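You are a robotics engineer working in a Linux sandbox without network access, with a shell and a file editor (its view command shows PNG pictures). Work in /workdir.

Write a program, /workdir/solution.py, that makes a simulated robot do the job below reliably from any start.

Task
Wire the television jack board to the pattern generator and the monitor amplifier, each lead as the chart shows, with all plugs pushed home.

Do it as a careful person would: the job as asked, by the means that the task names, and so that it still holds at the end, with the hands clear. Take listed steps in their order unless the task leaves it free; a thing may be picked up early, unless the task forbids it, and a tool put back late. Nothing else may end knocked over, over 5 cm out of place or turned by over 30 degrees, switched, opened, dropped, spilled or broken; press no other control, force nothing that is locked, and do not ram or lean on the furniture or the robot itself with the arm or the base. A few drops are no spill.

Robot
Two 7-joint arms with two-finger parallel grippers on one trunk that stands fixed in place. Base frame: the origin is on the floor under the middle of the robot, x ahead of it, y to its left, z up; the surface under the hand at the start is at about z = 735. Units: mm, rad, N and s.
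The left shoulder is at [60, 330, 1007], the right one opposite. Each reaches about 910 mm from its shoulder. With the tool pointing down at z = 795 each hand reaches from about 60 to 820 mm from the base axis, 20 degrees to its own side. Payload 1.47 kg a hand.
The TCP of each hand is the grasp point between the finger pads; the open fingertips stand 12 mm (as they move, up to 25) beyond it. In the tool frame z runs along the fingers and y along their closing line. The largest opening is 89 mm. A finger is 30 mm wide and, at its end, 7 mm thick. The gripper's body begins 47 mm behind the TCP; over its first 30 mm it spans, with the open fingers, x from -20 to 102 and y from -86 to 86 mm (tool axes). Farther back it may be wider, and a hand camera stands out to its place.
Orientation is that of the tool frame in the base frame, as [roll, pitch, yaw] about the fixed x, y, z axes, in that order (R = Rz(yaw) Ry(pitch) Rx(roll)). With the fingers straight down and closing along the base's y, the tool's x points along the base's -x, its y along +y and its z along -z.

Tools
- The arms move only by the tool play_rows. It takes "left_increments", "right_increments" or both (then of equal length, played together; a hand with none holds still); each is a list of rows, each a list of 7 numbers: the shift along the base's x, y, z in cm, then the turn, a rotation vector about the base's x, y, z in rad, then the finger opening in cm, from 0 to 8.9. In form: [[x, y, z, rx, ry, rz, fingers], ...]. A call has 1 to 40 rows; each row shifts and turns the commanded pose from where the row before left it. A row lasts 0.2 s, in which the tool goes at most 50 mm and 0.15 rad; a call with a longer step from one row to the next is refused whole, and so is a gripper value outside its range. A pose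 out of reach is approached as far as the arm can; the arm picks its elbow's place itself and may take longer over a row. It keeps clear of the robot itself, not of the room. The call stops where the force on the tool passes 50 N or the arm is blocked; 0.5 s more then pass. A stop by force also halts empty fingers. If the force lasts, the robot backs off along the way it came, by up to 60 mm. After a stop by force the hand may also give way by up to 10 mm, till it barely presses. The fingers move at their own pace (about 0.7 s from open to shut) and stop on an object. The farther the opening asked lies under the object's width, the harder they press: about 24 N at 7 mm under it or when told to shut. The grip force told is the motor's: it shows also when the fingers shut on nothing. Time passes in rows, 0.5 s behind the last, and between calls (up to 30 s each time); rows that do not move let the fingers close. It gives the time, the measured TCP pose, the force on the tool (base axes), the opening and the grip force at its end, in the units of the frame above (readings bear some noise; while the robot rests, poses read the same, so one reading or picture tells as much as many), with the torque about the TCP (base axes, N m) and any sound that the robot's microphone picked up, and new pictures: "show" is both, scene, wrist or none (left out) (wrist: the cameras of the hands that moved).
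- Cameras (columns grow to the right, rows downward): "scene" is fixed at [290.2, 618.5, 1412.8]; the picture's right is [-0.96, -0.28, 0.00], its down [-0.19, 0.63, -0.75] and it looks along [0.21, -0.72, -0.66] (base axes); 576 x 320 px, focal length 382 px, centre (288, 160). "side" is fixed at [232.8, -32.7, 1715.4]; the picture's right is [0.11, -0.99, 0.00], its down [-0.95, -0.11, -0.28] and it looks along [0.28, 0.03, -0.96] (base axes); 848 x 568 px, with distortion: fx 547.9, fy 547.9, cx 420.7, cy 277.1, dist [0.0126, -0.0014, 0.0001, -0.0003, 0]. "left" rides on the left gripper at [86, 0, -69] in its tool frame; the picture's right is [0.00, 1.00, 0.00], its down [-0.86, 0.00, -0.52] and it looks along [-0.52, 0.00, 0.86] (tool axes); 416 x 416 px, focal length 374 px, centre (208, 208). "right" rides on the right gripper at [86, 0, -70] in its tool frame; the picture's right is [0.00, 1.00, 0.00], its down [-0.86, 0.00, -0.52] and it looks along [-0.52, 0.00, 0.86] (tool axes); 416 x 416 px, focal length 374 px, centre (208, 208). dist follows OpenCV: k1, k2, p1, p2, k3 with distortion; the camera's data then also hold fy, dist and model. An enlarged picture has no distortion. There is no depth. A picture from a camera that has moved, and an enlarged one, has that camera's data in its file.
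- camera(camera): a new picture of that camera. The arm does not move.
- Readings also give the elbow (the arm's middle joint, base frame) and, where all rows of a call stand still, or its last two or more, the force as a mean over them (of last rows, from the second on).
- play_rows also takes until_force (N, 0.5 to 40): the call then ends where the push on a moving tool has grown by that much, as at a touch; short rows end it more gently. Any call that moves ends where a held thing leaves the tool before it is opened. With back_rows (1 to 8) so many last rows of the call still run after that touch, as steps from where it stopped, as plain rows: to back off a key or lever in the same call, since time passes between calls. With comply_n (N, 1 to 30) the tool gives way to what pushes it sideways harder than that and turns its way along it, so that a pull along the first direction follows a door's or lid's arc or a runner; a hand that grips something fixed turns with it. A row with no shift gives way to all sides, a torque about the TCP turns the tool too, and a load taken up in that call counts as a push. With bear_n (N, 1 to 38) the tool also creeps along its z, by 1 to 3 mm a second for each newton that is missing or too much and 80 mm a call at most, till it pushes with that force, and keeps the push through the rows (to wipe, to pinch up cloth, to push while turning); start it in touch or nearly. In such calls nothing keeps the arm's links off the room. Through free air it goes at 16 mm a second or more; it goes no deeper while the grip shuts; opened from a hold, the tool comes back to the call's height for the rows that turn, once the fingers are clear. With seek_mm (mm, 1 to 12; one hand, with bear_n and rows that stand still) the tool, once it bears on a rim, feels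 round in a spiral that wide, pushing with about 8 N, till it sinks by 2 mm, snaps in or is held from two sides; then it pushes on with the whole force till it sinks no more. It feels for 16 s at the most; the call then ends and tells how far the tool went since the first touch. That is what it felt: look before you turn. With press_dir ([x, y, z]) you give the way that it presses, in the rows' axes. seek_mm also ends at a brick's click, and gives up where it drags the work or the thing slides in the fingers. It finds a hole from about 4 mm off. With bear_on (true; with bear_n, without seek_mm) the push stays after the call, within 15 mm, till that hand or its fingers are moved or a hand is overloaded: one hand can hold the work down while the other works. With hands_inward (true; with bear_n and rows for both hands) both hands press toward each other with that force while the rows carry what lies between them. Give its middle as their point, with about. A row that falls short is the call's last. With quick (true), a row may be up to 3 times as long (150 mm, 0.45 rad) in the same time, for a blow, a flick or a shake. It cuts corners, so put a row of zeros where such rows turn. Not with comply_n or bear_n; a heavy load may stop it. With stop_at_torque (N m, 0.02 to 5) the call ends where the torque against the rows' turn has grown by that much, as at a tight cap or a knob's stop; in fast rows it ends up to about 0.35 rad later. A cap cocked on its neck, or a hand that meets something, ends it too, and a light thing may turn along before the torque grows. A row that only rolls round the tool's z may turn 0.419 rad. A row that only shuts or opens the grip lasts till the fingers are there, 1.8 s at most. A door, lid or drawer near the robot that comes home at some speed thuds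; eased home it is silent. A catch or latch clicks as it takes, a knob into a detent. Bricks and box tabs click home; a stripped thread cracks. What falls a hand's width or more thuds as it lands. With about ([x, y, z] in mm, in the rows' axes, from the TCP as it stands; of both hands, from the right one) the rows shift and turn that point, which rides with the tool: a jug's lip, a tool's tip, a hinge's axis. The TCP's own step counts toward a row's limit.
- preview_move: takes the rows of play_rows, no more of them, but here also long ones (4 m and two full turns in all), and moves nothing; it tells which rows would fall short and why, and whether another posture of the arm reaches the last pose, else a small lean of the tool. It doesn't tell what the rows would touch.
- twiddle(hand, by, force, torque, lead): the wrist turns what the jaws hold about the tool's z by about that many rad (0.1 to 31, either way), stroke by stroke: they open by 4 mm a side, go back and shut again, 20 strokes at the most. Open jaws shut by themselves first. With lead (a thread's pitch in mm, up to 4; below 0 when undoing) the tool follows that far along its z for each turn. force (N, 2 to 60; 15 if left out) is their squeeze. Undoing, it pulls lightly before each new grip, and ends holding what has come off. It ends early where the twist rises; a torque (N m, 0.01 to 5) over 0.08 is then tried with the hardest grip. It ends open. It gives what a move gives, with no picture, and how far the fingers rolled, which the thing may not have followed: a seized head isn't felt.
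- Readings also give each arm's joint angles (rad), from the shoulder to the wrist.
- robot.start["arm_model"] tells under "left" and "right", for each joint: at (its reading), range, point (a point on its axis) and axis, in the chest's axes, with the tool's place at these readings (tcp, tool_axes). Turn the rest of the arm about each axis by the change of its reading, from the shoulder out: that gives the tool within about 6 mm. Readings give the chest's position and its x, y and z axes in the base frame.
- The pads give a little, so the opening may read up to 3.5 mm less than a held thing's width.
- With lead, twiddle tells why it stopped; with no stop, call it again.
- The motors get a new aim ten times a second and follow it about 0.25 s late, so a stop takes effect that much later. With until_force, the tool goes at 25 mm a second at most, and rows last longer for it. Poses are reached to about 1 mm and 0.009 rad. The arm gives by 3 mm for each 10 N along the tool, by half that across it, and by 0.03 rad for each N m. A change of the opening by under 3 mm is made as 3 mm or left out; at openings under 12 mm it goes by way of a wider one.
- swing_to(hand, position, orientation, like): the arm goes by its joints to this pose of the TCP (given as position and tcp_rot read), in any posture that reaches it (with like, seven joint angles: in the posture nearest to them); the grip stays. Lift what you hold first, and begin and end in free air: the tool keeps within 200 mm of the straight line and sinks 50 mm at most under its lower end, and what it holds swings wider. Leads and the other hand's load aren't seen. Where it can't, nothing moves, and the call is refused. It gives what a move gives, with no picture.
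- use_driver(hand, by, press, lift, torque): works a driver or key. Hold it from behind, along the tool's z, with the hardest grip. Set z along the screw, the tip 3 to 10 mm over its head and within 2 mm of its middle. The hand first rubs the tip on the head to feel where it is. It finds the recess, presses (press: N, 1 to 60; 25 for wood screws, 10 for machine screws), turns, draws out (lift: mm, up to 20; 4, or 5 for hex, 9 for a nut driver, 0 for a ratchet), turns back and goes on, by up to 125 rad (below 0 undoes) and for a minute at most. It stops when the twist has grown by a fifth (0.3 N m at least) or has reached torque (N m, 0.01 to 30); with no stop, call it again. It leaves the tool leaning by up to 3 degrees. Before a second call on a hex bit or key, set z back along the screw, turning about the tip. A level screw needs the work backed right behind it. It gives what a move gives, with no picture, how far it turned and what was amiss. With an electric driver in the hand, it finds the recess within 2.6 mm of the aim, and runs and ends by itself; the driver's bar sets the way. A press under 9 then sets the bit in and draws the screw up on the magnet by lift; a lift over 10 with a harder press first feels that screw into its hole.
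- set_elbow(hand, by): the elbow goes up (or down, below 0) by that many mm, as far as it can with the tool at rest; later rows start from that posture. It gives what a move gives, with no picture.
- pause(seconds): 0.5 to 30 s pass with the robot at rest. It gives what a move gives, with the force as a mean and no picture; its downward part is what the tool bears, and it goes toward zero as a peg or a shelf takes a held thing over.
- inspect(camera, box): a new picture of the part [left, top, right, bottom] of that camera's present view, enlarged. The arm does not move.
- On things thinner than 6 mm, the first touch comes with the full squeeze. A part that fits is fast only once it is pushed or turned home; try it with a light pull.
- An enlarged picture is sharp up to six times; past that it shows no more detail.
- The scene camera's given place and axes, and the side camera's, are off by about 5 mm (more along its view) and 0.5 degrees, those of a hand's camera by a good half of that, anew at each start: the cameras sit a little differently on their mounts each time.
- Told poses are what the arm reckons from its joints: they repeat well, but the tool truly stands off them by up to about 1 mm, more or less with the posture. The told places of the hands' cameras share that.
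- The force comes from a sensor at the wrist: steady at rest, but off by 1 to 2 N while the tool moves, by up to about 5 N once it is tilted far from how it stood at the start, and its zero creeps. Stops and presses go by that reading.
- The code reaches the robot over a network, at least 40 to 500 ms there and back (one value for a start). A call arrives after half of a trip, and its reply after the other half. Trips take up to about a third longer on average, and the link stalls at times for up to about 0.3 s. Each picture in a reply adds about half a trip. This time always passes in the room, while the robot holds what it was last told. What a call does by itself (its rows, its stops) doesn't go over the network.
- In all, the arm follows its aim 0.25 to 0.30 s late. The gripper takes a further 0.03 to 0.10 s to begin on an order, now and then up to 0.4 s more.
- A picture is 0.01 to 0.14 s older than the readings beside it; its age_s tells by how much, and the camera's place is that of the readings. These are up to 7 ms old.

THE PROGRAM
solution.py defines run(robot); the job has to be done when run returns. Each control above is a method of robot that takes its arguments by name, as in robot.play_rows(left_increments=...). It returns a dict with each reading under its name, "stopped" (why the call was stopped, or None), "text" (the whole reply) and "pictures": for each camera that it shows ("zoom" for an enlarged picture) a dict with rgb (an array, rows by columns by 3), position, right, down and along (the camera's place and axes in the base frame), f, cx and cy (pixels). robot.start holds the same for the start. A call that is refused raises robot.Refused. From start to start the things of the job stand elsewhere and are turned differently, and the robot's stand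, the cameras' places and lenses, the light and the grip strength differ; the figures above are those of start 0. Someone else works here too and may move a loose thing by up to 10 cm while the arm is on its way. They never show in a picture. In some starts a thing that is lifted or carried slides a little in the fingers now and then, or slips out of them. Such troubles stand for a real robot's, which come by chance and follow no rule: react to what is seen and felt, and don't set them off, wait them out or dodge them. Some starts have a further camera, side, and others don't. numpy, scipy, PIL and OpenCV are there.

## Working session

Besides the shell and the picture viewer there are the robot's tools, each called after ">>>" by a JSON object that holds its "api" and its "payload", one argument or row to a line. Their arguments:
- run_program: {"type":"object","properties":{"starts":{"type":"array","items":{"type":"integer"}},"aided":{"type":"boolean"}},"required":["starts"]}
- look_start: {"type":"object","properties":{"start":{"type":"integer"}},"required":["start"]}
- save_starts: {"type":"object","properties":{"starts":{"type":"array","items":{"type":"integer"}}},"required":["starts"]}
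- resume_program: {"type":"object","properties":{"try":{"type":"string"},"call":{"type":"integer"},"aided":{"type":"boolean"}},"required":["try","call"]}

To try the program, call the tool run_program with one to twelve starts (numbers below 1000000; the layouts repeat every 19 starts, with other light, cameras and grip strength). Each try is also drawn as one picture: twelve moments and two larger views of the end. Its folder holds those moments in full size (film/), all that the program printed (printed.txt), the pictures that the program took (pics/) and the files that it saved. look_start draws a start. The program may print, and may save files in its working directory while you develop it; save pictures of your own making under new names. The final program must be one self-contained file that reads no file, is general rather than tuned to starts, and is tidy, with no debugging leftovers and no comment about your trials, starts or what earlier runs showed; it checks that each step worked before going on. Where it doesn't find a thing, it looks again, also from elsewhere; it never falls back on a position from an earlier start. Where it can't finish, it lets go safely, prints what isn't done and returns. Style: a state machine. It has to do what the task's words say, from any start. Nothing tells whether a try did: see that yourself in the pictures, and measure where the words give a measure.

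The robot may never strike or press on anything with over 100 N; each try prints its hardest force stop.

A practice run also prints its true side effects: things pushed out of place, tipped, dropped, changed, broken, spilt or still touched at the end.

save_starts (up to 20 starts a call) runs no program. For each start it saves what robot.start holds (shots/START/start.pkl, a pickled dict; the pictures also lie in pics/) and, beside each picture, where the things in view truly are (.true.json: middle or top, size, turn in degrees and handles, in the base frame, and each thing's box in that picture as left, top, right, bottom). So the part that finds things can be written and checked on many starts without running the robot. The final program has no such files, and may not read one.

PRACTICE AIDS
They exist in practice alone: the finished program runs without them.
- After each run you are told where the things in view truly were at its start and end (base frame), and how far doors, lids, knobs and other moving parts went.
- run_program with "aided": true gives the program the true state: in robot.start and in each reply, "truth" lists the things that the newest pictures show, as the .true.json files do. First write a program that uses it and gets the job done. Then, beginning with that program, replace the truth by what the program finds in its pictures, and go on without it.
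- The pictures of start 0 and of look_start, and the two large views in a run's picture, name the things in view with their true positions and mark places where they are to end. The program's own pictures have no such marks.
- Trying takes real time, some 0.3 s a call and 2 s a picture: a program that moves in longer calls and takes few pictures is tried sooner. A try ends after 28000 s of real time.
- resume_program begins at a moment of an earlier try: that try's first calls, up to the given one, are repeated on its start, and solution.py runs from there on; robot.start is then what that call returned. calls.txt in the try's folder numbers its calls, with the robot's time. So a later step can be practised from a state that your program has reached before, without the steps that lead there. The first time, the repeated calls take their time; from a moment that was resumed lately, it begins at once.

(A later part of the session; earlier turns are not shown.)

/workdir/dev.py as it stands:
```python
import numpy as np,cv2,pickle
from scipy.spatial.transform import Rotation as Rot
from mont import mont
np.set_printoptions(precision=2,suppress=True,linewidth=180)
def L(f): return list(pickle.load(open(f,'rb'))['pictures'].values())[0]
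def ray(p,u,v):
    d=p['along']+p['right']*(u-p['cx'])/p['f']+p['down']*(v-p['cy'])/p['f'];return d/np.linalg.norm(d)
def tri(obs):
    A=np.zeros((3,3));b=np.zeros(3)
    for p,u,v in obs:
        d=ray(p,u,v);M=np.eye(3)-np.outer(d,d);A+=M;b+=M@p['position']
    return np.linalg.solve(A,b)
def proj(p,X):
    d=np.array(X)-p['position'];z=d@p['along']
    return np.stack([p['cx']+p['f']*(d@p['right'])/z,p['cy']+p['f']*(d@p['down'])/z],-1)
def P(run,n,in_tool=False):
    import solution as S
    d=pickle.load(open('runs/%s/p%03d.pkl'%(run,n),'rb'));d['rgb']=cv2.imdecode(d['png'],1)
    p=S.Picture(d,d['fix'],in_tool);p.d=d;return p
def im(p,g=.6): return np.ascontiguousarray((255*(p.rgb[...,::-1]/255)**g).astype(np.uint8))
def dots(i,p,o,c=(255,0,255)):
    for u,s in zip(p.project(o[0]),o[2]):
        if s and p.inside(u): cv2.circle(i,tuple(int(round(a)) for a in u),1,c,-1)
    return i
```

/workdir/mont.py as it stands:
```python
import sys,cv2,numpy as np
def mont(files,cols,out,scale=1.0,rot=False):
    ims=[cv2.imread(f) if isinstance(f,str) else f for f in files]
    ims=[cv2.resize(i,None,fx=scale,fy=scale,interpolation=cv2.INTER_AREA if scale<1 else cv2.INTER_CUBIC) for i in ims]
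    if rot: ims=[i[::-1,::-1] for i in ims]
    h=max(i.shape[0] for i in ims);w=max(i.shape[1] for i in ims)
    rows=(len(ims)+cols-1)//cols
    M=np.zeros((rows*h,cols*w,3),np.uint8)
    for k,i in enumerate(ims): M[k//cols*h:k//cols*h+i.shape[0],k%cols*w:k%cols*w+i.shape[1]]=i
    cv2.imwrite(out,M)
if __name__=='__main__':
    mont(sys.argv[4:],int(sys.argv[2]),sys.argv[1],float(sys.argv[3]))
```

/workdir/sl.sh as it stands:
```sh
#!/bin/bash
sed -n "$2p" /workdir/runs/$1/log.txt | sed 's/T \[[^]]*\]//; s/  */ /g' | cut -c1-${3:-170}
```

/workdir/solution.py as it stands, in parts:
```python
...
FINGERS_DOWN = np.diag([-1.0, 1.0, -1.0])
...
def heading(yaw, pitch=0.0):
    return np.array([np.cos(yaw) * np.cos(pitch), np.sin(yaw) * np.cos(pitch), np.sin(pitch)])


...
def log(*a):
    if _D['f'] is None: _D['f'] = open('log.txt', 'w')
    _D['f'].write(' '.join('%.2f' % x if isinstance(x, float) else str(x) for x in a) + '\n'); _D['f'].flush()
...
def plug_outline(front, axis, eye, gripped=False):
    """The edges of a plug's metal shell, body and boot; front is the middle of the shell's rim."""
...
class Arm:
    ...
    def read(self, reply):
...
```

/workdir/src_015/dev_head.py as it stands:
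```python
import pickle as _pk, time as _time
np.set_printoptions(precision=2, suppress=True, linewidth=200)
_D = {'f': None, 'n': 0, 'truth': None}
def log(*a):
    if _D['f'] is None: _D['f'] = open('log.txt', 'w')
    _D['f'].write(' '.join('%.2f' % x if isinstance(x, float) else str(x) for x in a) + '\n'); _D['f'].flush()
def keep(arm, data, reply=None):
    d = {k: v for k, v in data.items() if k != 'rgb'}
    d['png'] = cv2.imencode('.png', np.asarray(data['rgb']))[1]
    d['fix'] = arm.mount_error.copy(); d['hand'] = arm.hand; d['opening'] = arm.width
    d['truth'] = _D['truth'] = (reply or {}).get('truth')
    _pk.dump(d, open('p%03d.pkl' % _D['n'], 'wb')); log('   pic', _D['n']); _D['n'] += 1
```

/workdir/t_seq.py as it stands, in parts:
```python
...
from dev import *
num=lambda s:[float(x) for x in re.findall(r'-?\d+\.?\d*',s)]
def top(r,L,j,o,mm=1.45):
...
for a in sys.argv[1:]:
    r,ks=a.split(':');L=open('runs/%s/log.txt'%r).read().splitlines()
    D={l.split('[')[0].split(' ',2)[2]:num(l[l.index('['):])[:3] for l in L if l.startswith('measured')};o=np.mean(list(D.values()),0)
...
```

```bash
cd /workdir && ./sl.sh 022_start50 146,300 135 | grep -v "^ pic" | cut -c1-135
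```

```text
lying [ 572.24 -101.57 751.94] [-2.32 0.9 -0.49] 0.04 0.88 0.82
r t=133.3 [567.1 -83.7 876.8] [ 0.1 0.1 -0. ] F [0.1 0.2 0. ] w 0.00 22.80 
r t=138.0 [567.4 -83.9 790. ] [ 0.1 0.2 -0. ] F [ 0.3 0.1 -0.2] w 0.00 22.70 
r t=139.8 [ 567.4 -101.8 790.2] [ 0.1 0.1 -0. ] F [ 0.4 0. -0.4] w 0.00 23.30 
r t=141.1 [ 567.4 -101.4 790.4] [ 0.1 -0.3 -0.2] F [ 0. 0.3 -0.4] w 20.10 0.10 
r t=144.1 [ 567.3 -101.3 771.1] [ 0.1 -0.3 -0.2] F [0. 0.3 0. ] w 20.10 0.00 stopped in row 11 (right hand): the force on the tool chan
touch 0.26 aside [ 0.03 18. 0. ]
r t=144.9 [ 567.1 -101.5 771.9] [ 0.1 -0.3 -0.2] F [-0.2 0.5 -0.2] w 20.10 0.10 
r t=146.2 [ 567.1 -101.5 771.9] [ 0.1 -0.3 -0.2] F [-0.2 0.4 -0.2] w 13.30 27.90 
r t=147.9 [ 567. -101.7 785.7] [ 0.1 -0.3 -0.2] F [ 0.5 0. -0.5] w 13.30 28.20 
r t=149.8 [567.4 -83.3 786. ] [ 0.1 -0.4 -0.2] F [ 0. 0.3 -0.6] w 13.30 27.90 
r t=152.9 [567.4 -83.3 838.9] [ 0.1 -0.4 -0.3] F [ 0. 0.4 -0.4] w 13.30 28.30 
== carry
held [-24.08 -0. 19.77] -> [-22.36 -0.01 20.81] -5.11 0.47
r t=154.7 [560.3 -91.3 838.3] [ 0.1 -4.6 0.3] F [ 0.1 0.2 -0.5] w 13.30 28.40 
r t=157.4 [600.5 -92.1 839.2] [-0.2 -5.4 0.1] F [-0.1 0.1 -0.6] w 13.30 27.50 
held [-22.36 -0.01 20.81] -> [-23.95 -0.23 19.79] 6.80 0.67
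r t=160.0 [602.6 -91.3 809.5] [0.1 6.7 0.3] F [ 0.3 -0.1 -0.5] w 13.30 28.20 
held [-23.95 -0.23 19.79] -> [-23.07 0. 20.33] -0.42 0.67
ahead [-0. 0.12 -0.02] 1.00
== insert
r t=161.3 [603.5 -92.6 807.8] [ 0.1 0.2 -0.2] F [ 0. 0.6 -0.7] w 13.30 27.60 
r t=162.2 [602.8 -91.1 807.6] [ 0.1 0.2 -0.2] F [ 0.2 0.2 -0.9] w 13.30 28.00 
r t=163.1 [604. -91.5 807.9] [ 0. 0.2 -0.2] F [ 0.2 0.4 -0.8] w 13.30 28.10 
r t=165.8 [614.2 -91.2 807.3] [ 0. 0.6 -0.3] F [-0.5 -0.1 -1.5] w 13.30 27.80 stopped in row 10 (right hand): the force on the tool cha
 depth 3.6 [-0.7 -0.5 -0.7]
r t=166.7 [614.2 -91.1 807.3] [ 0. 0.5 -0.6] F [-4.9 -1.4 -0.9] w 13.30 28.30 
 depth 3.6 [-5.1 -1.8 -0.1]
r t=167.6 [616.2 -91.4 807.6] [ 0.1 0.8 -0.6] F [-7.3 -0.9 0.1] w 13.30 27.90 
 depth 5.5 [-7.5 -1.3 0.9]
r t=168.4 [616.7 -91.4 807.6] [ 0.1 1. -0.6] F [-11.4 -1.5 2. ] w 13.30 27.90 
 depth 6.0 [-11.6 -1.9 2.8]
r t=169.3 [617.8 -91.3 807.7] [ 0.3 1.2 -0.6] F [-14.5 -2. 3.4] w 13.30 27.30 {'heard': 'snap'}
 depth 7.0 [-14.7 -2.4 4.2]
r t=170.2 [617.4 -91.4 807.5] [ 0.1 0.2 -0.4] F [-0.1 0.5 -3.8] w 13.30 27.80 {'heard': 'pop'}
INSERTED ('AV OUT', 'VIDEO') True True (0, 0) [ 6.94 -0.04 -0.44] [-0.1 0.5 -3.8]
r t=171.2 [617.7 -92. 808.8] [ 0. 0.1 -0.4] F [ 0.2 0.3 -0.5] w 15.60 0.20 
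== withdraw
r t=173.1 [617.5 -91. 828.7] [ 0. 0.1 -0.4] F [ 0.2 0.1 -0.8] w 15.60 0.00 
r t=175.5 [617.6 -91.3 862.4] [ 0. 0.1 -0.4] F [ 0. 0.2 -0.5] w 15.60 0.10 
r t=176.9 [609. -92.1 860.7] [ 0. -0.1 0.1] F [ 0.3 0.1 -0.8] w 88.40 0.00 
flange [0.42 0.03 0. ] 1.00
JUDGE ('AV OUT', 'VIDEO') 5.75 0.66
== press_home
r t=179.4 [592.4 -90.9 839.3] [ 0. -0.2 0.1] F [ 0. 0.6 -0.6] w 15.30 0.10 
r t=181.8 [593.3 -91.6 804.7] [ 0.3 -0. -0.2] F [ 0.3 0.4 -0.4] w 15.30 0.00 
r t=182.7 [593.4 -91.3 805.7] [ 0.3 -0.1 -0.2] F [ 0.2 0.5 -0.6] w 15.30 0.10 
r t=183.6 [593.1 -92.4 804.8] [ 0.3 -0. -0.2] F [ 0.3 0.3 -0.6] w 15.30 0.10 
r t=184.5 [593.3 -91.3 805.1] [ 0.3 -0.1 -0.2] F [ 0.4 0.3 -0.4] w 15.30 0.10 
r t=185.8 [591.8 -91.2 806.2] [ 0.3 0.6 -0. ] F [-3.2 -0.5 2. ] w 10.90 28.00 
r t=187.3 [591.5 -90.9 806.7] [ 0.3 0.4 -0.3] F [-2.9 -0.2 1.7] w 10.90 27.90 stopped in row 5 (right hand): the force on the tool chan
 depth 1.4 [ 0.3 0.3 -0.3]
r t=188.2 [591.8 -91. 806.7] [ 0.3 0.6 -0.3] F [-4. -0.1 2.5] w 10.90 28.00 
 depth 1.7 [-0.8 0.4 0.5]
r t=189.1 [592.5 -90.9 806.1] [ 0.3 0.6 -0.3] F [-5.6 -0.9 3. ] w 10.90 28.00 
 depth 2.4 [-2.4 -0.4 1. ]
r t=189.9 [592.7 -90.9 805.7] [ 0.4 1. -0.4] F [-10.9 -2.1 4.6] w 10.90 27.50 
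 depth 2.6 [-7.7 -1.6 2.6]
r t=190.8 [592.9 -90.9 805.6] [ 0.4 1.3 -0.4] F [-14.7 -2.4 6. ] w 10.90 27.90 
 depth 2.8 [-11.5 -1.9 4. ]
r t=191.8 [593.5 -90.7 805.4] [ 0.5 1.8 -0.6] F [-20. -3.3 7. ] w 10.90 27.70 
 depth 3.4 [-16.8 -2.8 5. ]
r t=192.6 [593.7 -90.9 805.5] [ 0.7 1.9 -0.6] F [-20. -1.9 5.8] w 10.90 27.50 
 depth 3.6 [-16.8 -1.4 3.8]
r t=193.5 [593.8 -90.8 805.6] [ 0.5 2.1 -0.7] F [-22.4 -2.9 5.5] w 10.90 27.60 
 depth 3.7 [-19.2 -2.4 3.5]
r t=194.4 [594. -90.9 805.7] [ 0.7 2.2 -0.6] F [-22.5 -1.4 3.8] w 10.90 28.10 
 depth 3.9 [-19.3 -0.9 1.8]
r t=195.2 [594.2 -91. 806. ] [ 0.6 2.4 -0.7] F [-25.1 -2.6 4.7] w 10.90 27.90 
 depth 4.1 [-21.9 -2.1 2.7]
r t=196.1 [594.3 -91. 806.1] [ 0.7 2.5 -0.6] F [-25.9 -1.6 4.9] w 10.90 27.80 
 depth 4.2 [-22.7 -1.1 2.9]
r t=197.0 [594.5 -91.1 806.2] [ 0.8 2.7 -0.6] F [-26.6 -1.3 4.2] w 10.90 28.40 
 depth 4.4 [-23.4 -0.8 2.2]
r t=197.9 [594.6 -91. 806.1] [ 0.7 2.8 -0.7] F [-29. -2.3 5.4] w 10.90 27.90 
 depth 4.5 [-25.8 -1.8 3.4]
r t=198.8 [596.9 -91.2 806. ] [ 0.8 2.8 -0.6] F [-25.8 -0.6 2.9] w 11.20 27.90 
 depth 6.8 [-22.6 -0.1 0.9]
r t=199.6 [597. -91.2 806. ] [ 0.7 2.9 -0.7] F [-29.1 -2.4 4.6] w 11.20 28.40 
 depth 6.9 [-25.9 -1.9 2.6]
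r t=200.5 [599.6 -91.8 806.2] [ 0.8 2.8 -0.6] F [-26.3 -0.7 2. ] w 11.20 27.50 {'heard': 'snap'}
 depth 9.5 [-23.1 -0.2 0. ]
r t=201.4 [598.5 -91.6 805.6] [ 0.5 0.8 -0.3] F [-6.7 -0.2 3.3] w 11.20 28.10 
PRESSED ('AV OUT', 'VIDEO') (True, np.True_)
r t=203.1 [598.4 -91.7 805.6] [ 0.5 0.8 -0.3] F [-0.1 0.5 -0.6] w 15.60 0.00 {'heard': 'pop'}
== withdraw
r t=204.9 [601.4 -92.2 825.2] [0.4 0.1 0.1] F [ 0.1 0.5 -0.4] w 15.60 0.00 
r t=207.5 [601.1 -92.5 861.9] [ 0.4 0.1 -0. ] F [-0.1 0.4 -0.5] w 15.60 0.00 
r t=208.8 [608.4 -91.8 861.2] [0.1 0.2 0.1] F [ 0.2 0.7 -0.4] w 88.40 0.10 
flange [ 3.83 -0.17 0. ] 0.70
JUDGE ('AV OUT', 'VIDEO') 6.56 0.61
== press_home
r t=211.3 [593.1 -91.4 838.8] [ 0.1 0.2 -0. ] F [ 0. 0.4 -0.3] w 15.30 0.10 
r t=213.8 [593.4 -91.2 805.2] [0.1 0.2 0.1] F [ 0.2 0.4 -0.2] w 15.30 0.20 
r t=214.6 [593.4 -91.1 805.3] [0.1 0.2 0.1] F [ 0.1 0.3 -0.4] w 15.30 0.10 
r t=215.5 [593. -92.2 805.3] [0.1 0.2 0.1] F [ 0.1 0.4 -0.3] w 15.30 0.10 
r t=216.4 [593. -92.1 805.3] [0.1 0.2 0.1] F [ 0.1 0.4 -0.4] w 15.30 0.10 
r t=217.7 [591.5 -91.8 805.4] [ 0.3 -0.1 -0.2] F [-2.7 -0.2 1.6] w 9.20 27.90 
r t=219.2 [591.7 -91.5 805.8] [ 0.2 0.2 -0.3] F [-3. -0.7 1.4] w 9.20 27.70 stopped in row 5 (right hand): the force on the tool change
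 depth 1.6 [-0.3 -0.5 -0.2]
r t=220.1 [591.9 -91.5 805.6] [ 0.2 0.2 -0.3] F [-4.3 -0.4 2.2] w 9.20 28.50 
 depth 1.8 [-1.6 -0.2 0.6]
r t=221.0 [592.8 -91.2 805.8] [ 0.3 0.4 -0.4] F [-5. -0.8 1.9] w 9.20 28.10 
 depth 2.7 [-2.3 -0.6 0.3]
r t=221.9 [593. -91.2 804.7] [ 0. 0.5 -0.4] F [-9. -1.3 3.2] w 9.20 27.30 
 depth 2.9 [-6.3 -1.1 1.6]
r t=222.7 [593.1 -91.2 804.6] [ 0. 0.7 -0.4] F [-12.4 -1.7 4.3] w 9.20 27.80 
 depth 3.0 [-9.7 -1.5 2.7]
r t=223.6 [593.4 -91.2 804.5] [ 0. 1.2 -0.4] F [-19.1 -3.3 5.6] w 9.20 28.00 
 depth 3.3 [-16.4 -3.1 4. ]
r t=224.5 [593.5 -91.3 804.5] [ 0.1 1.3 -0.3] F [-19.9 -2.3 5.8] w 9.20 27.90 
 depth 3.4 [-17.2 -2.1 4.2]
r t=225.4 [593.5 -91.1 804.6] [ 0. 1.5 -0.4] F [-21.4 -3. 5.5] w 9.20 27.70 
 depth 3.4 [-18.7 -2.8 3.9]
r t=226.2 [593.7 -91.2 804.7] [ 0.1 1.7 -0.3] F [-21.3 -1.5 4.1] w 9.20 27.60 
 depth 3.6 [-18.6 -1.3 2.5]
r t=227.1 [593.8 -91.2 804.7] [ 0.1 1.8 -0.4] F [-22.9 -1.5 4.6] w 9.20 28.10 
 depth 3.7 [-20.2 -1.3 3. ]
r t=228.0 [594. -91.3 804.8] [ 0.2 1.9 -0.4] F [-24. -1.4 3.6] w 9.20 28.10 
 depth 3.9 [-21.3 -1.2 2. ]
r t=228.9 [594.2 -91.5 804.8] [ 0.3 2.1 -0.4] F [-25.9 -1.5 4.4] w 9.20 27.80 
 depth 4.1 [-23.2 -1.3 2.8]
r t=229.7 [594.4 -91.4 804.9] [ 0.3 2.3 -0.6] F [-28.1 -2.6 4. ] w 9.20 27.90 
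 depth 4.3 [-25.4 -2.4 2.4]
r t=230.6 [596.5 -91.9 805. ] [ 0.3 2.3 -0.4] F [-26.5 -1.5 3. ] w 9.20 28.30 
 depth 6.4 [-23.8 -1.3 1.4]
r t=231.5 [598.1 -91.7 805.2] [ 0.4 2.2 -0.3] F [-26.2 -1.2 2.2] w 9.20 28.70 
 depth 8.0 [-23.5 -1. 0.6]
r t=232.4 [598.2 -91.7 805.2] [ 0.4 2.3 -0.4] F [-26.4 -1. 1.6] w 9.50 28.20 
 depth 8.1 [-23.7 -0.8 0. ]
r t=233.2 [600.3 -92.5 805.1] [ 0.4 2.4 -0.3] F [-25.3 -0.2 1.7] w 9.50 28.00 
 depth 10.2 [-22.6 0. 0.1]
r t=234.1 [601.8 -92.5 805.1] [ 0.3 2.3 -0.6] F [-26.2 -1.4 1.9] w 9.50 27.80 
 depth 11.7 [-23.5 -1.2 0.3]
r t=235.0 [601. -92.4 804.5] [-0. 0.2 -0.2] F [-3.7 0.5 0.7] w 9.50 27.40 
PRESSED ('AV OUT', 'VIDEO') (False, np.True_)
r t=236.7 [600.9 -92.4 804.5] [-0. 0.2 -0.2] F [-0.5 0.6 -0.2] w 15.00 0.00 
== withdraw
r t=238.6 [602.9 -92.9 824.8] [-0.2 0.2 -0.2] F [ 0. 0.2 -0.5] w 15.00 0.20 
r t=241.1 [602.9 -92.8 861.6] [-0.2 0.2 -0.2] F [ 0.2 0.6 -0.7] w 15.00 0.00 
r t=242.4 [608.3 -91.2 861.6] [ 0.2 -0.3 0.1] F [ 0. 0.3 -0.4] w 88.70 0.00 
flange [-2.01 0.39 0. ] 0.36
JUDGE ('AV OUT', 'VIDEO') 9.08 0.25
== survey
== check_plugs
r t=250.8 [ 524.4 -70.9 1016.4] [ 0.2 -0.3 0.1] F [ 0.3 0.5 -0.3] w 88.70 0.00 
swing right 252.00 [ 523.75 -70.41 1016.98] [0.464, 0.18, 0.052, 1.676, -0.01, 1.283, -2.627] None
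r t=255.3 [ 329.5 -430.2 1019.6] [ 0.1 0.2 -0.2] F [ 0.2 0.6 -0.2] w 88.70 0.00 
```

```bash
cd /workdir && grep -n -E "^(held|JUDGE|flange|CHOSE|sight|INSERTED|spot|SETB)" runs/022_start50/log.txt | sed -n '8,200p' | grep -v "^[0-9]*:held" | sed -E "s/\[ *([-0-9]+)\.[0-9]* +([-0-9]+)\.[0-9]* +7[0-9.]+ *\]/\1,\2/g; s/[(')]//g; s/  */ /g; s/24.0, False 0.00//" | cut -c1-80 | tr '\n' ';'; echo; grep -n -B1 -E "^(held|flange)" runs/022_start50/log.txt | grep pic | head -10 | tr '\n' ' '; grep "^held" runs/022_start50/log.txt | awk '{printf "%s/%s ", $(NF-1), $NF}'
```

```text
193:JUDGE AV OUT, VIDEO 5.75 0.66;241:flange [ 3.83 -0.17 0. ] 0.70;242:JUDGE AV OUT, VIDEO 6.56 0.61;294:flange [-2.01 0.39 0. ] 0.36;295:JUDGE AV OUT, VIDEO 9.08 0.25;325:CHOSE green 573,-147 AV OUT, VIDEO 617,-93 right  [left, right];332:sight [10.15 -1.07 0. ] 0.30;409:CHOSE green 575,-146 AV OUT, VIDEO 622,-94 right  [right];416:sight [ 0.16 -0.2 0. ] 0.30;485:CHOSE green 575,-146 AV OUT, VIDEO 622,-92 left  [right];489:spot 573,-115;538:CHOSE green 579,-115 AV OUT, VIDEO 622,-92 right 31.0, False 1.64 [right];542:spot 573,-107;577:CHOSE green 577,-107 None 623,-171 right 38.0, False 1.78 [];581:spot 573,-171;616:CHOSE green 617,-94 AV OUT, VIDEO 622,-92 right 38.0, False 1.78 [right];620:spot 572,-95;655:CHOSE green 573,-96 AV OUT, VIDEO 622,-92 right 15.0, False 1.68 [right];659:spot 572,-95;694:CHOSE green 576,-96 AV OUT, VIDEO 622,-92 left  [right];698:spot 572,-95;732:CHOSE green 575,-95 AV OUT, VIDEO 622,-92 right 6.0, False 1.86 [right];736:spot 572,-95;770:CHOSE green 575,-96 AV OUT, VIDEO 622,-92 right 31.0, False 1.64 [right];774:spot 572,-95;808:CHOSE green 574,-95 AV OUT, VIDEO 622,-92 right 15.0, False 1.68 [right];812:spot 572,-95;846:CHOSE green 574,-97 AV OUT, VIDEO 622,-92 right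  [right];853:sight [-0.2 -0.35 0. ] 1.00;906:INSERTED AV OUT, VIDEO True True 0, 0 [7.49 0.33 0.37] [-0.3 3. -1. ];913:flange [0.47 0.05 0. ] 1.00;914:JUDGE AV OUT, VIDEO 7.38 0.90;922:CHOSE yellow 575,112 GENERATOR, VIDEO 619,153 left  [left];929:sight [-0.44 -0.04 0. ] 0.95;961:SETBACK the socket is not in plain view;978:CHOSE grey 573,-38 AV OUT, L 622,-120 right  [right];985:sight [ 0.03 -0.08 0. ] 1.00;1034:INSERTED AV OUT, L True True 0, 0 [6.88 0.61 0.36] [ 0.2 1.4 -1.3];1041:flange [0.26 0. 0. ] 1.00;1042:JUDGE AV OUT, L 7.36 0.87;1050:CHOSE yellow 576,111 GENERATOR, VIDEO 619,153 left  [left];1057:sight [ 0.05 -0.02 0. ] 1.00;1108:INSERTED GENERATOR, VIDEO True True 0, 0 [ 7.27 -0.13 0.22] [-2. 1.1 0.9];1115:flange [0.78 0.39 0. ] 0.94;1116:JUDGE GENERATOR, VIDEO 7.27 0.81;1124:CHOSE grey 573,5 None 622,-49 right  [];1128:spot 572,-47;1162:CHOSE yellow 573,68 AV IN, VIDEO 621,5 left  [right, left];1169:sight [ 0.4 -0.11 0. ] 1.00;1221:INSERTED AV IN, VIDEO True True 0, 0 [6.94 0.09 0.52] [ 0.5 -0.5 -0.7];1228:flange [0.08 0.13 0. ] 1.00;1229:JUDGE AV IN, VIDEO 7.31 0.92;1237:CHOSE white 574,-210 AV IN, L 621,-22 right  [left, right];1244:sight [ 0.28 -0.22 0. ] 1.00;1295:INSERTED AV IN, L True True 0, 0 [7.55 0.41 0.72] [-5.8 0.7 1.3];1302:flange [0.54 0.18 0. ] 1.00;1303:JUDGE AV IN, L 7.43 0.82;1311:CHOSE white 572,-255 GENERATOR, L 620,121 right  [left];1315:spot 513,-159;1352:CHOSE white 516,-168 GENERATOR, L 620,121 left 6.0, False 4.15 [left];1356:spot 571,44;1394:CHOSE green 575,-175 MONITOR, VIDEO 624,-294 right  [right];1401:sight [ 0.01 -0.06 0. ] 1.00;1452:INSERTED MONITOR, VIDEO True True 0, 0 [6.86 0.09 0.58] [-2.4 2.2 -0.7];1459:flange [0.3 0.06 0. ] 1.00;1460:JUDGE MONITOR, VIDEO 7.23 0.80;1468:CHOSE white 578,47 GENERATOR, L 620,121 left  [left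];1475:sight [0.57 0.03 0. ] 0.99;1524:INSERTED GENERATOR, L True True 0, 0 [ 8.35 -0.27 -0.61] [-1.4 -0.3 -2.2];1531:flange [ 0.53 -0.04 0. ] 0.94;1532:JUDGE GENERATOR, L 7.05 0.63;1540:CHOSE blue 574,-317 MONITOR, R 624,-262 right  [right];1547:sight [-0.05 0.17 0. ] 1.00;1594:INSERTED MONITOR, R True True 0, 0 [ 6.83 -0.08 -0.53] [-1.5 2.8 -2.8];1601:flange [0.4 0.01 0. ] 1.00;1602:JUDGE MONITOR, R 7.23 0.92;1610:CHOSE blue 574,-362 AV OUT, R 623,-148 right  [right];1617:sight [0.78 0.23 0. ] 1.00;1677:INSERTED AV OUT, R True True 0, 0 [ 7.21 -0.06 -0.25] [ 2.8 3.5 -2.2];1684:flange [ 0.7 -0.03 0. ] 1.00;1685:JUDGE AV OUT, R 7.31 0.82;1693:CHOSE red 575,177 GENERATOR, R 620,89 left  [left];1700:sight [0.44 0.04 0. ] 1.00;1763:INSERTED GENERATOR, R True True 0, 0 [ 6.67 -0.07 0.83] [ 1.1 -0.6 -1.1];1770:flange [0.02 0.02 0. ] 1.00;1771:JUDGE GENERATOR, R 7.53 0.80;1779:CHOSE grey 584,-41 MONITOR, L 623,-230 right  [right];1786:sight [ 0.11 -0.08 0. ] 0.99;1839:INSERTED MONITOR, L True True 0, 0 [7.05 0.32 0.2 ] [-1.3 1.8 -1.4];1846:flange [ 0.69 -0.06 0. ] 1.00;1847:JUDGE MONITOR, L 7.31 0.89;1855:CHOSE red 576,221 AV IN, R 622,-50 left  [right, left];1862:sight [0.71 0.18 0. ] 1.00;1918:INSERTED AV IN, R True True 0, 0 [6.97 0.06 0.26] [-1.5 2.3 0.3];1925:flange [ 0.5 -0.06 0. ] 1.00;1926:JUDGE AV IN, R 7.31 0.79;1933:flange [ 0.03 -0.09 0. ] 0.85;1934:JUDGE GENERATOR, VIDEO 7.34 0.73;1937:flange [-0.07 -0.12 0. ] 0.94;1938:JUDGE GENERATOR, L 7.20 0.85;1941:flange [0.06 0.21 0. ] 1.00;1942:JUDGE GENERATOR, R 7.54 0.73;1945:flange [ 0.28 -0.26 0. ] 1.00;1946:JUDGE AV IN, VIDEO 7.32 0.79;1949:flange [0.5 0.05 0. ] 1.00;1950:JUDGE AV IN, R 7.30 0.79;1956:flange [1.1 0.11 0. ] 1.00;1957:JUDGE AV IN, L 7.44 0.87;1960:flange [ 0.27 -0.01 0. ] 1.00;1961:JUDGE AV OUT, VIDEO 7.35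 0.90;1964:flange [ 0.47 -0.04 0. ] 1.00;1965:JUDGE AV OUT, L 7.36 0.86;1968:flange [ 0.43 -0.02 0. ] 1.00;1969:JUDGE AV OUT, R 7.32 0.85;1972:flange [ 0.48 -0.02 0. ] 1.00;1973:JUDGE MONITOR, VIDEO 7.22 0.78;1976:flange [0.71 0. 0. ] 1.00;1977:JUDGE MONITOR, L 7.27 0.83;1980:flange [0.53 0.13 0. ] 0.97;1981:JUDGE MONITOR, R 7.26 0.87;
159-   pic 55 163-   pic 56 166-   pic 57 191-   pic 59 240-   pic 60 293-   pic 61 874-   pic 177 878-   pic 178 881-   pic 179 912-   pic 181 -5.11/0.47 6.80/0.67 -0.42/0.67 1.60/0.83 1.47/0.78 1.36/0.83 4.28/0.59 -5.09/0.55 7.09/0.68 0.22/0.88 0.32/0.82 0.41/0.82 0.93/0.84 0.86/0.84 0.80/0.82 0.58/0.87 0.26/0.87 0.36/0.80 0.99/0.84 0.65/0.78 1.68/0.80 0.72/0.84 0.37/0.86 0.45/0.87 0.50/0.82 0.22/0.75 0.29/0.74 -5.07/0.55 -5.87/0.68 0.55/0.59 6.95/0.61 -0.16/0.63 -0.30/0.54 0.58/0.84 0.12/0.89 0.15/0.88 1.02/0.75 0.43/0.86 0.50/0.84 0.43/0.88 0.56/0.84 0.22/0.84 
```

```bash
cd /workdir && cat > t_h3.py <<'EOF'
import sys,re
from dev import *
import solution as S
num=lambda s:[float(x) for x in re.findall(r'-?\d+\.?\d*',s)]
V=[]
for r in sys.argv[1:]:
    L=open('runs/%s/log.txt'%r).read().splitlines()
    for i,l in enumerate(L):
        if l.startswith('held') and (abs(num(l)[-2])>2 or num(l)[-1]<.68):
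            n=int(L[i-1].split()[1]);p=P(r,n,True);v=num(l)
            I=dots(im(p,.5),p,S.plug_outline(np.array(v[3:6]),S.FINGERS_DOWN@S.heading(0,v[6]/57.3),p.origin,True))
            cv2.putText(I,'%s %d %s'%(r[9:],n,v[3:]),(3,14),0,.45,(0,255,255));V.append(I)
mont(V[:12],4,'v/a.png',400/V[0].shape[0])
EOF
python3 t_h3.py 022_start50 022_start40; grep -h calib runs/022_start50/log.txt
```

```text
== calibrate
calib left [-0.29  0.37  5.77 -2.01 -4.23 -2.06] 0.94
calib right [-1.23  0.08  3.09 -2.81  1.81 -0.42] 0.96
```

View /workdir/v/a.png

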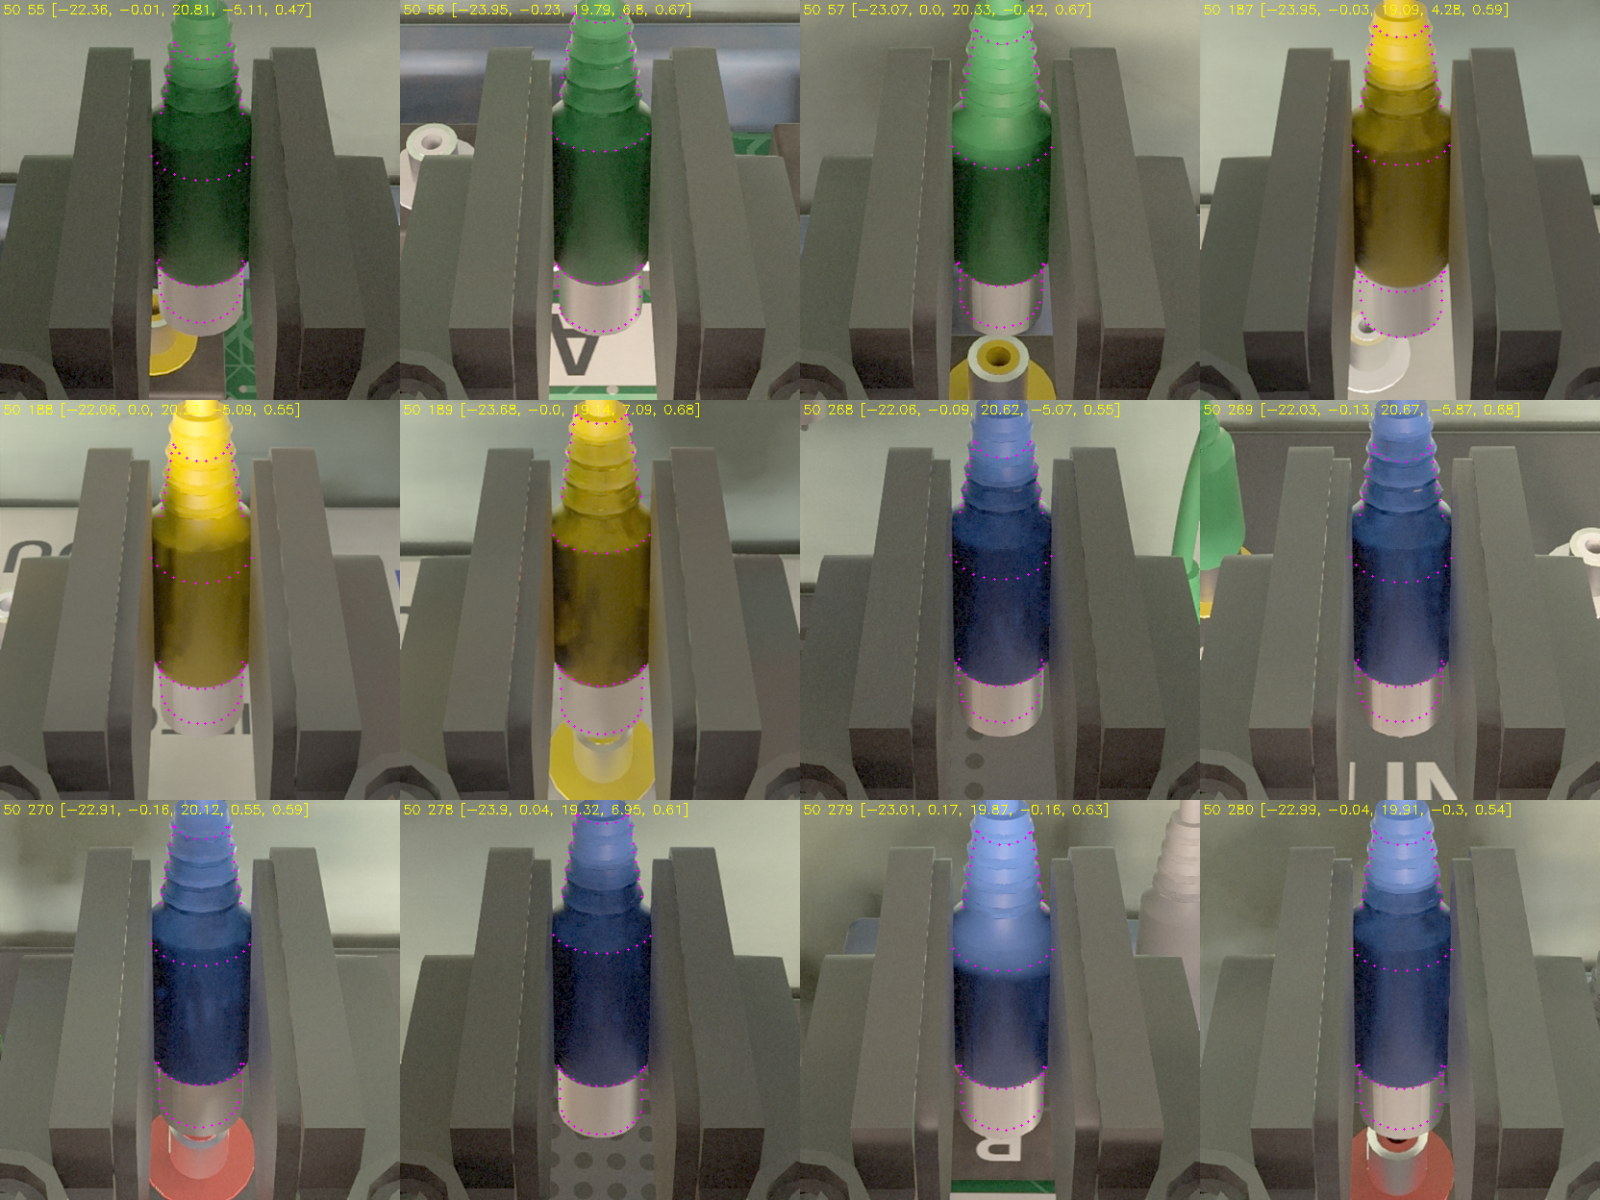

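```bash
cd /workdir && ls && wc -l src/*.py && cat build.sh && cat src/a_head.py src/d_arm.py
```

```text
base.py
build.sh
dev.py
ed.py
keep_015.py
mont.py
pics
probe_head.py
rep.py
runs
shots
sl.sh
solution.py
src
src_015
start0
t_case.py
t_ch.py
t_ch2.py
t_col.py
t_fin.py
t_find.py
t_h3.py
t_he.py
t_he2.py
t_hz.py
t_log.py
t_ly.py
t_plan.py
t_plug.py
t_push.py
t_rel.py
t_seq.py
t_sock.py
t_spot.py
t_st.py
v
   84 src/a_head.py
  164 src/b_pic.py
  318 src/c_see.py
  147 src/d_arm.py
   12 src/dev_head.py
   98 src/e_chart.py
  167 src/f_bench.py
  513 src/h_job.py
  113 src/vis0.py
   41 src/x1.py
   57 src/x2.py
   19 src/x3.py
   21 src/x4.py
 1754 total
#!/bin/bash
# build.sh dev|final [extra files]
cd /workdir
m=$1; shift
if [ "$m" = dev ]; then cat src/a_head.py src/dev_head.py src/[b-h]_*.py "$@" > solution.py
else cat src/a_head.py src/[b-h]_*.py | grep -v '# DEV$' > solution.py; fi
python3 -c "import ast;ast.parse(open('solution.py').read())"
import collections
import itertools

import cv2
import numpy as np
from PIL import Image, ImageDraw, ImageFont
from scipy.ndimage import gaussian_filter1d
from scipy.optimize import linear_sum_assignment
from scipy.spatial.transform import Rotation

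UP = np.array([0.0, 0.0, 1.0])
FINGERS_DOWN = np.diag([-1.0, 1.0, -1.0])

# The hand camera's nominal mount in the tool frame; the rows are its right, down and along.
CAMERA_PLACE = np.array([86.24, 0.0, -69.44])
CAMERA_AXES = np.array([[0.0, 1.0, 0.0], [-0.8559, 0.0, -0.51714], [-0.51714, 0.0, 0.8559]])

# Silhouette edges of one finger: tool x, distance from the pad's face, height against the fingertip.
FINGER_EDGES = np.array([
    [[16.1, 6.89, -20.0], [16.1, 6.89, -5.0]],
    [[15.01, 3.2, -1.0], [15.01, 6.2, -1.0]],
    [[-9.0, 0.0, -0.98], [10.0, 0.0, -0.98]],
    [[-14.53, 0.0, -5.0], [-14.53, 0.0, -13.0]],
    [[7.95, 13.88, -28.0], [7.95, 13.88, -14.0]],
    [[6.0, 11.0, -9.21], [6.0, 13.0, -9.21]]])
# For an opening asked: the gap between the pads, and how far the fingertips stand beyond the TCP.
FINGER_STANCES = {60.0: (59.9, 20.62), 13.0: (13.0, 24.75)}
FINGER_REACH = 24.75

# Phono plugs and sockets. Places on a plug count back from the rim of its metal shell.
PLUG_RADIUS = 6.45
PLUG_LENGTH = 43.6
BODY_MIDDLE = 19.0
GRIP_PLACE = 24.0
BOOT_PLACE = 46.0
SOCKET_LENGTH = 7.9
FLANGE_RADIUS = 8.05
HOME_DEPTH = 7.6
BOARD_PITCH, BOX_PITCH = 28.0, 32.0
SOCKET_HEIGHT, LYING_HEIGHT = 41.4, 5.8
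ROUGH_SOCKET_Z = 785.0

# Hue of each lead against the mat, as log(red / green) and log(blue / green). White is a bright grey.
HUES = {"yellow": (0.32, -1.58), "red": (1.37, -0.05), "green": (-0.76, -0.49), "grey": (0.15, 0.13),
        "blue": (-0.34, 0.86), "wood": (0.36, -0.22)}
LEADS = ("yellow", "white", "red", "green", "grey", "blue")
RING_COLOURS = {"VIDEO": "yellow", "L": "white", "R": "red"}
DEVICES = ("GENERATOR", "AV IN", "AV OUT", "MONITOR")
SOCKETS = tuple(itertools.product(DEVICES, RING_COLOURS))
CHART_SLOPE = 1.05

# How far the TCP gets from the shoulder, seen from above: near the mat, and at the height of a wide view.
ARM_REACH, HIGH_REACH = 700.0, 650.0
WIDE_OPEN, PICK_OPENING, RELEASE_OPENING = 89.0, 20.0, 15.5
# Heights of the TCP over the mat: for a wide view, with a whole cord in the air, over the boxes, and over the plugs.
SURVEY_HEIGHT, LIFT_HEIGHT, FREE_HEIGHT, CARRY_HEIGHT = 270.0, 255.0, 130.0, 92.0
# A cord arches from its socket at about this height and this far; a pull of TUG newtons means that one is caught.
ARCH_HEIGHT, ARCH_LENGTH, TUG = 33.0, 100.0, 5.0


class Setback(Exception):
    """A step did not work out."""


def unit(vector):
    vector = np.asarray(vector, float)
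    return vector / (np.linalg.norm(vector, axis=-1, keepdims=True) + 1e-12)


def heading(yaw, pitch=0.0):
    return np.array([np.cos(yaw) * np.cos(pitch), np.sin(yaw) * np.cos(pitch), np.sin(pitch)])


def left_of(yaw):
    return np.array([-np.sin(yaw), np.cos(yaw), 0.0])


def wrap(angle):
    return (angle + np.pi) % (2 * np.pi) - np.pi


def tool_rotation(yaw=0.0, tilt=0.0):
    """Fingers down and closing across the heading; a tilt swings the fingertips forward."""
    return Rotation.from_euler("ZY", [yaw, -tilt]).as_matrix() @ FINGERS_DOWN


# ---------------------------------------------------------------- one arm

class Arm:
    """Moves one hand and takes its pictures. Its poses agree with the told places of its camera."""

    def __init__(self, robot, hand):
        self.robot, self.hand = robot, hand
        self.mount_error = np.zeros(6)
        self.side = 1 if hand == "left" else -1
        self.shoulder = np.array([60.0, 330.0 * self.side])
        self.opening = WIDE_OPEN
        self.socket_rows = {}
        self.heard_pop = self.among_cords = False
        self.offset, self.twist = np.zeros(3), np.eye(3)
        self.read(robot.start)
        self.frame = robot.start["pictures"][hand]
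        self.match_camera(self.frame)
        self.read(robot.start)

    def read(self, reply):
        self.reply = reply
        self.position = np.array(reply[self.hand + "_position"], float) + self.offset
        self.rotation = Rotation.from_euler("xyz", reply[self.hand + "_tcp_rot"]).as_matrix() @ self.twist
        self.force = np.array(reply[self.hand + "_wrist_force"], float)
        self.width = float(reply[self.hand + "_grip_width"])
        self.stopped = reply.get("stopped")
        self.heard = str(reply.get("heard"))
        self.heard_pop |= "pop" in self.heard

    def match_camera(self, data):
        axes = np.array([data["right"], data["down"], data["along"]], float)
        rotation = Rotation.from_matrix(axes.T @ CAMERA_AXES).as_matrix()
        self.offset = np.array(data["position"], float) - rotation @ CAMERA_PLACE - self.position
        self.twist = self.rotation.T @ rotation

    def rows(self, shift, turn=(0, 0, 0), step=40.0):
        count = int(max(1, np.ceil(np.linalg.norm(shift) / step), np.ceil(np.linalg.norm(turn) / 0.13)))
        row = [float(v) / count / 10 for v in shift] + [float(v) / count for v in turn] + [self.opening / 10]
        return [row] * count

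    def play(self, rows, **options):
        for first in range(0, len(rows), 40):
            self.read(self.robot.play_rows(**{self.hand + "_increments": rows[first:first + 40]}, **options))
            log(self.hand[0], 't=%.1f' % self.reply['t'], self.position.round(1), (Rotation.from_matrix(self.rotation @ FINGERS_DOWN).as_euler('ZYX') * 57.3).round(1), 'F', self.force, 'T', self.reply[self.hand + '_ft_torque'], 'w', self.width, self.reply[self.hand + '_grasp_force'], (self.stopped or '')[:90], {k: v for k, v in self.reply.items() if not k.startswith(('left', 'right', 'chest', 'stopped')) and k not in ('t', 'text', 'pictures', 'truth')} or '')  # DEV
            if self.stopped:
                return False
        return True

    def turn_to(self, rotation):
        return Rotation.from_matrix(rotation @ self.rotation.T).as_rotvec()

    def is_at(self, position, rotation, tolerance):
        return max(np.linalg.norm(position - self.position), 70 * np.linalg.norm(self.turn_to(rotation))) < tolerance

    def move(self, position, rotation=None, step=40.0):
        """Goes straight to a pose and comes to rest there, so that a picture may follow. Among cords it feels its way."""
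        rotation = self.rotation if rotation is None else rotation
        rows = self.rows(position - self.position, self.turn_to(rotation), step) + 2 * self.rows(np.zeros(3))
        guard = {"until_force": TUG} if self.among_cords else {}
        if not self.play(rows, **guard) or not self.is_at(position, rotation, 8.0):
            raise Setback("the %s hand did not get to its place" % self.hand)

    def swing(self, position, rotation):
        """Goes to a place in free air with the elbow on top: that posture reaches farthest, and repeats."""
        ahead, left = position[:2] - self.shoulder
        inward = float(np.arctan2(-self.side * left, ahead))
        angles = Rotation.from_matrix(rotation @ self.twist.T).as_euler("xyz")
        try:
            self.read(self.robot.swing_to(hand=self.hand, position=(position - self.offset).tolist(),
                                          orientation=angles.tolist(), like=[inward, 0.3, 0.0, 1.8, 0.0, 1.2, -2.6]))
            log('swing', self.hand, self.reply['t'], self.position, self.reply[self.hand + '_joint angles'], self.stopped)  # DEV
        except self.robot.Refused:
            import sys; log('REFUSED swing', sys.exc_info()[1])  # DEV
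            self.move(position, rotation)

    def settle(self, position, rotation, tolerance=0.5):
        """Takes out what is left of the error after a move."""
        for gain in (1.0, 0.7, 0.6):
            error, turn = position - self.position, self.turn_to(rotation)
            turn *= np.linalg.norm(turn) > 0.008
            if np.linalg.norm(error) < tolerance and not turn.any():
                return
            self.play(self.rows(gain * error, gain * turn))

    def holds_plug(self):
        return -3.0 < self.width - 2 * PLUG_RADIUS < 1.2

    def stretch(self, point):
        return np.linalg.norm(point[..., :2] - self.shoulder, axis=-1)

    def within(self, point, reach):
        """A point, drawn toward the shoulder if it lies beyond a reach."""
        return np.append(self.shoulder + unit(point[:2] - self.shoulder) * min(self.stretch(point), reach), point[2])

    def can_turn(self, yaw):
        return -0.6 < wrap(yaw) * self.side < 2.56

    def shift(self, by, step=40.0, **options):
        return self.play(self.rows(np.asarray(by, float), step=step), **options)

    def grip(self, opening):
        self.opening = float(opening)
        return self.play(self.rows(np.zeros(3)) * 2)

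    def look(self):
        reply = self.robot.camera(camera=self.hand)
        keep(self, reply["pictures"][self.hand], reply)  # DEV
        return Picture(reply["pictures"][self.hand], self.mount_error)

    def zoom(self, point, half, in_tool=False):
        """An enlarged picture that reaches half (mm) to each side of a point."""
        local = np.asarray(point, float) if in_tool else self.rotation.T @ (point - self.position)
        view = Picture(self.frame, self.mount_error, in_tool=True)
        half = int(np.clip(half * view.scale(local), view.size[0] / 11.5, view.size.min() / 2))
        column, row = (int(v) for v in np.clip(view.project(local), half, view.size - half))
        reply = self.robot.inspect(camera=self.hand, box=[column - half, row - half, column + half, row + half])
        keep(self, reply["pictures"]["zoom"], reply)  # DEV
        return Picture(reply["pictures"]["zoom"], self.mount_error, in_tool)

    def calibrate(self):
        """Finds how the camera truly sits from the outline of the fingers at two openings."""
        pictures, stance = [], {}
        error = np.zeros(6)
        for opening, (gap, reach) in FINGER_STANCES.items():
            self.grip(opening)
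            if not pictures:
                whole = self.zoom([0, 0, 0], 200, in_tool=True)
                points, tangents, seen = join([finger_outline(gap, reach, side) for side in (-1, 1)])
                trials = [(best_shift(whole, (points + depth * whole.axes[2], tangents, seen), 9.0), depth)
                          for depth in np.arange(-13.5, 14, 1.5)]
                (shift, _), depth = max(trials, key=lambda trial: trial[0][1])
                error[:3] = self.mount_error[:3] - whole.axes @ shift - [0, 0, depth]
                self.mount_error = error
            for side in (-1, 1):
                pictures.append(self.zoom([2, side * (gap / 2 + 5), reach - 7], 22, in_tool=True))
                stance[pictures[-1]] = finger_outline(gap, reach, side)

        def outline(values, picture):
            picture.correct(values)
            return stance[picture]

        self.mount_error, quality = fit_edges(outline, error, [3, 3, 5, 0.005, 0.005, 0.005], pictures,
                                              [1.5, 1.0, 0.6, 0.4, 0.3], prior=np.zeros(6))
        log('calib', self.hand, self.mount_error * [1, 1, 1, 1e3, 1e3, 1e3], quality)  # DEV
        return quality > 0.6
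```

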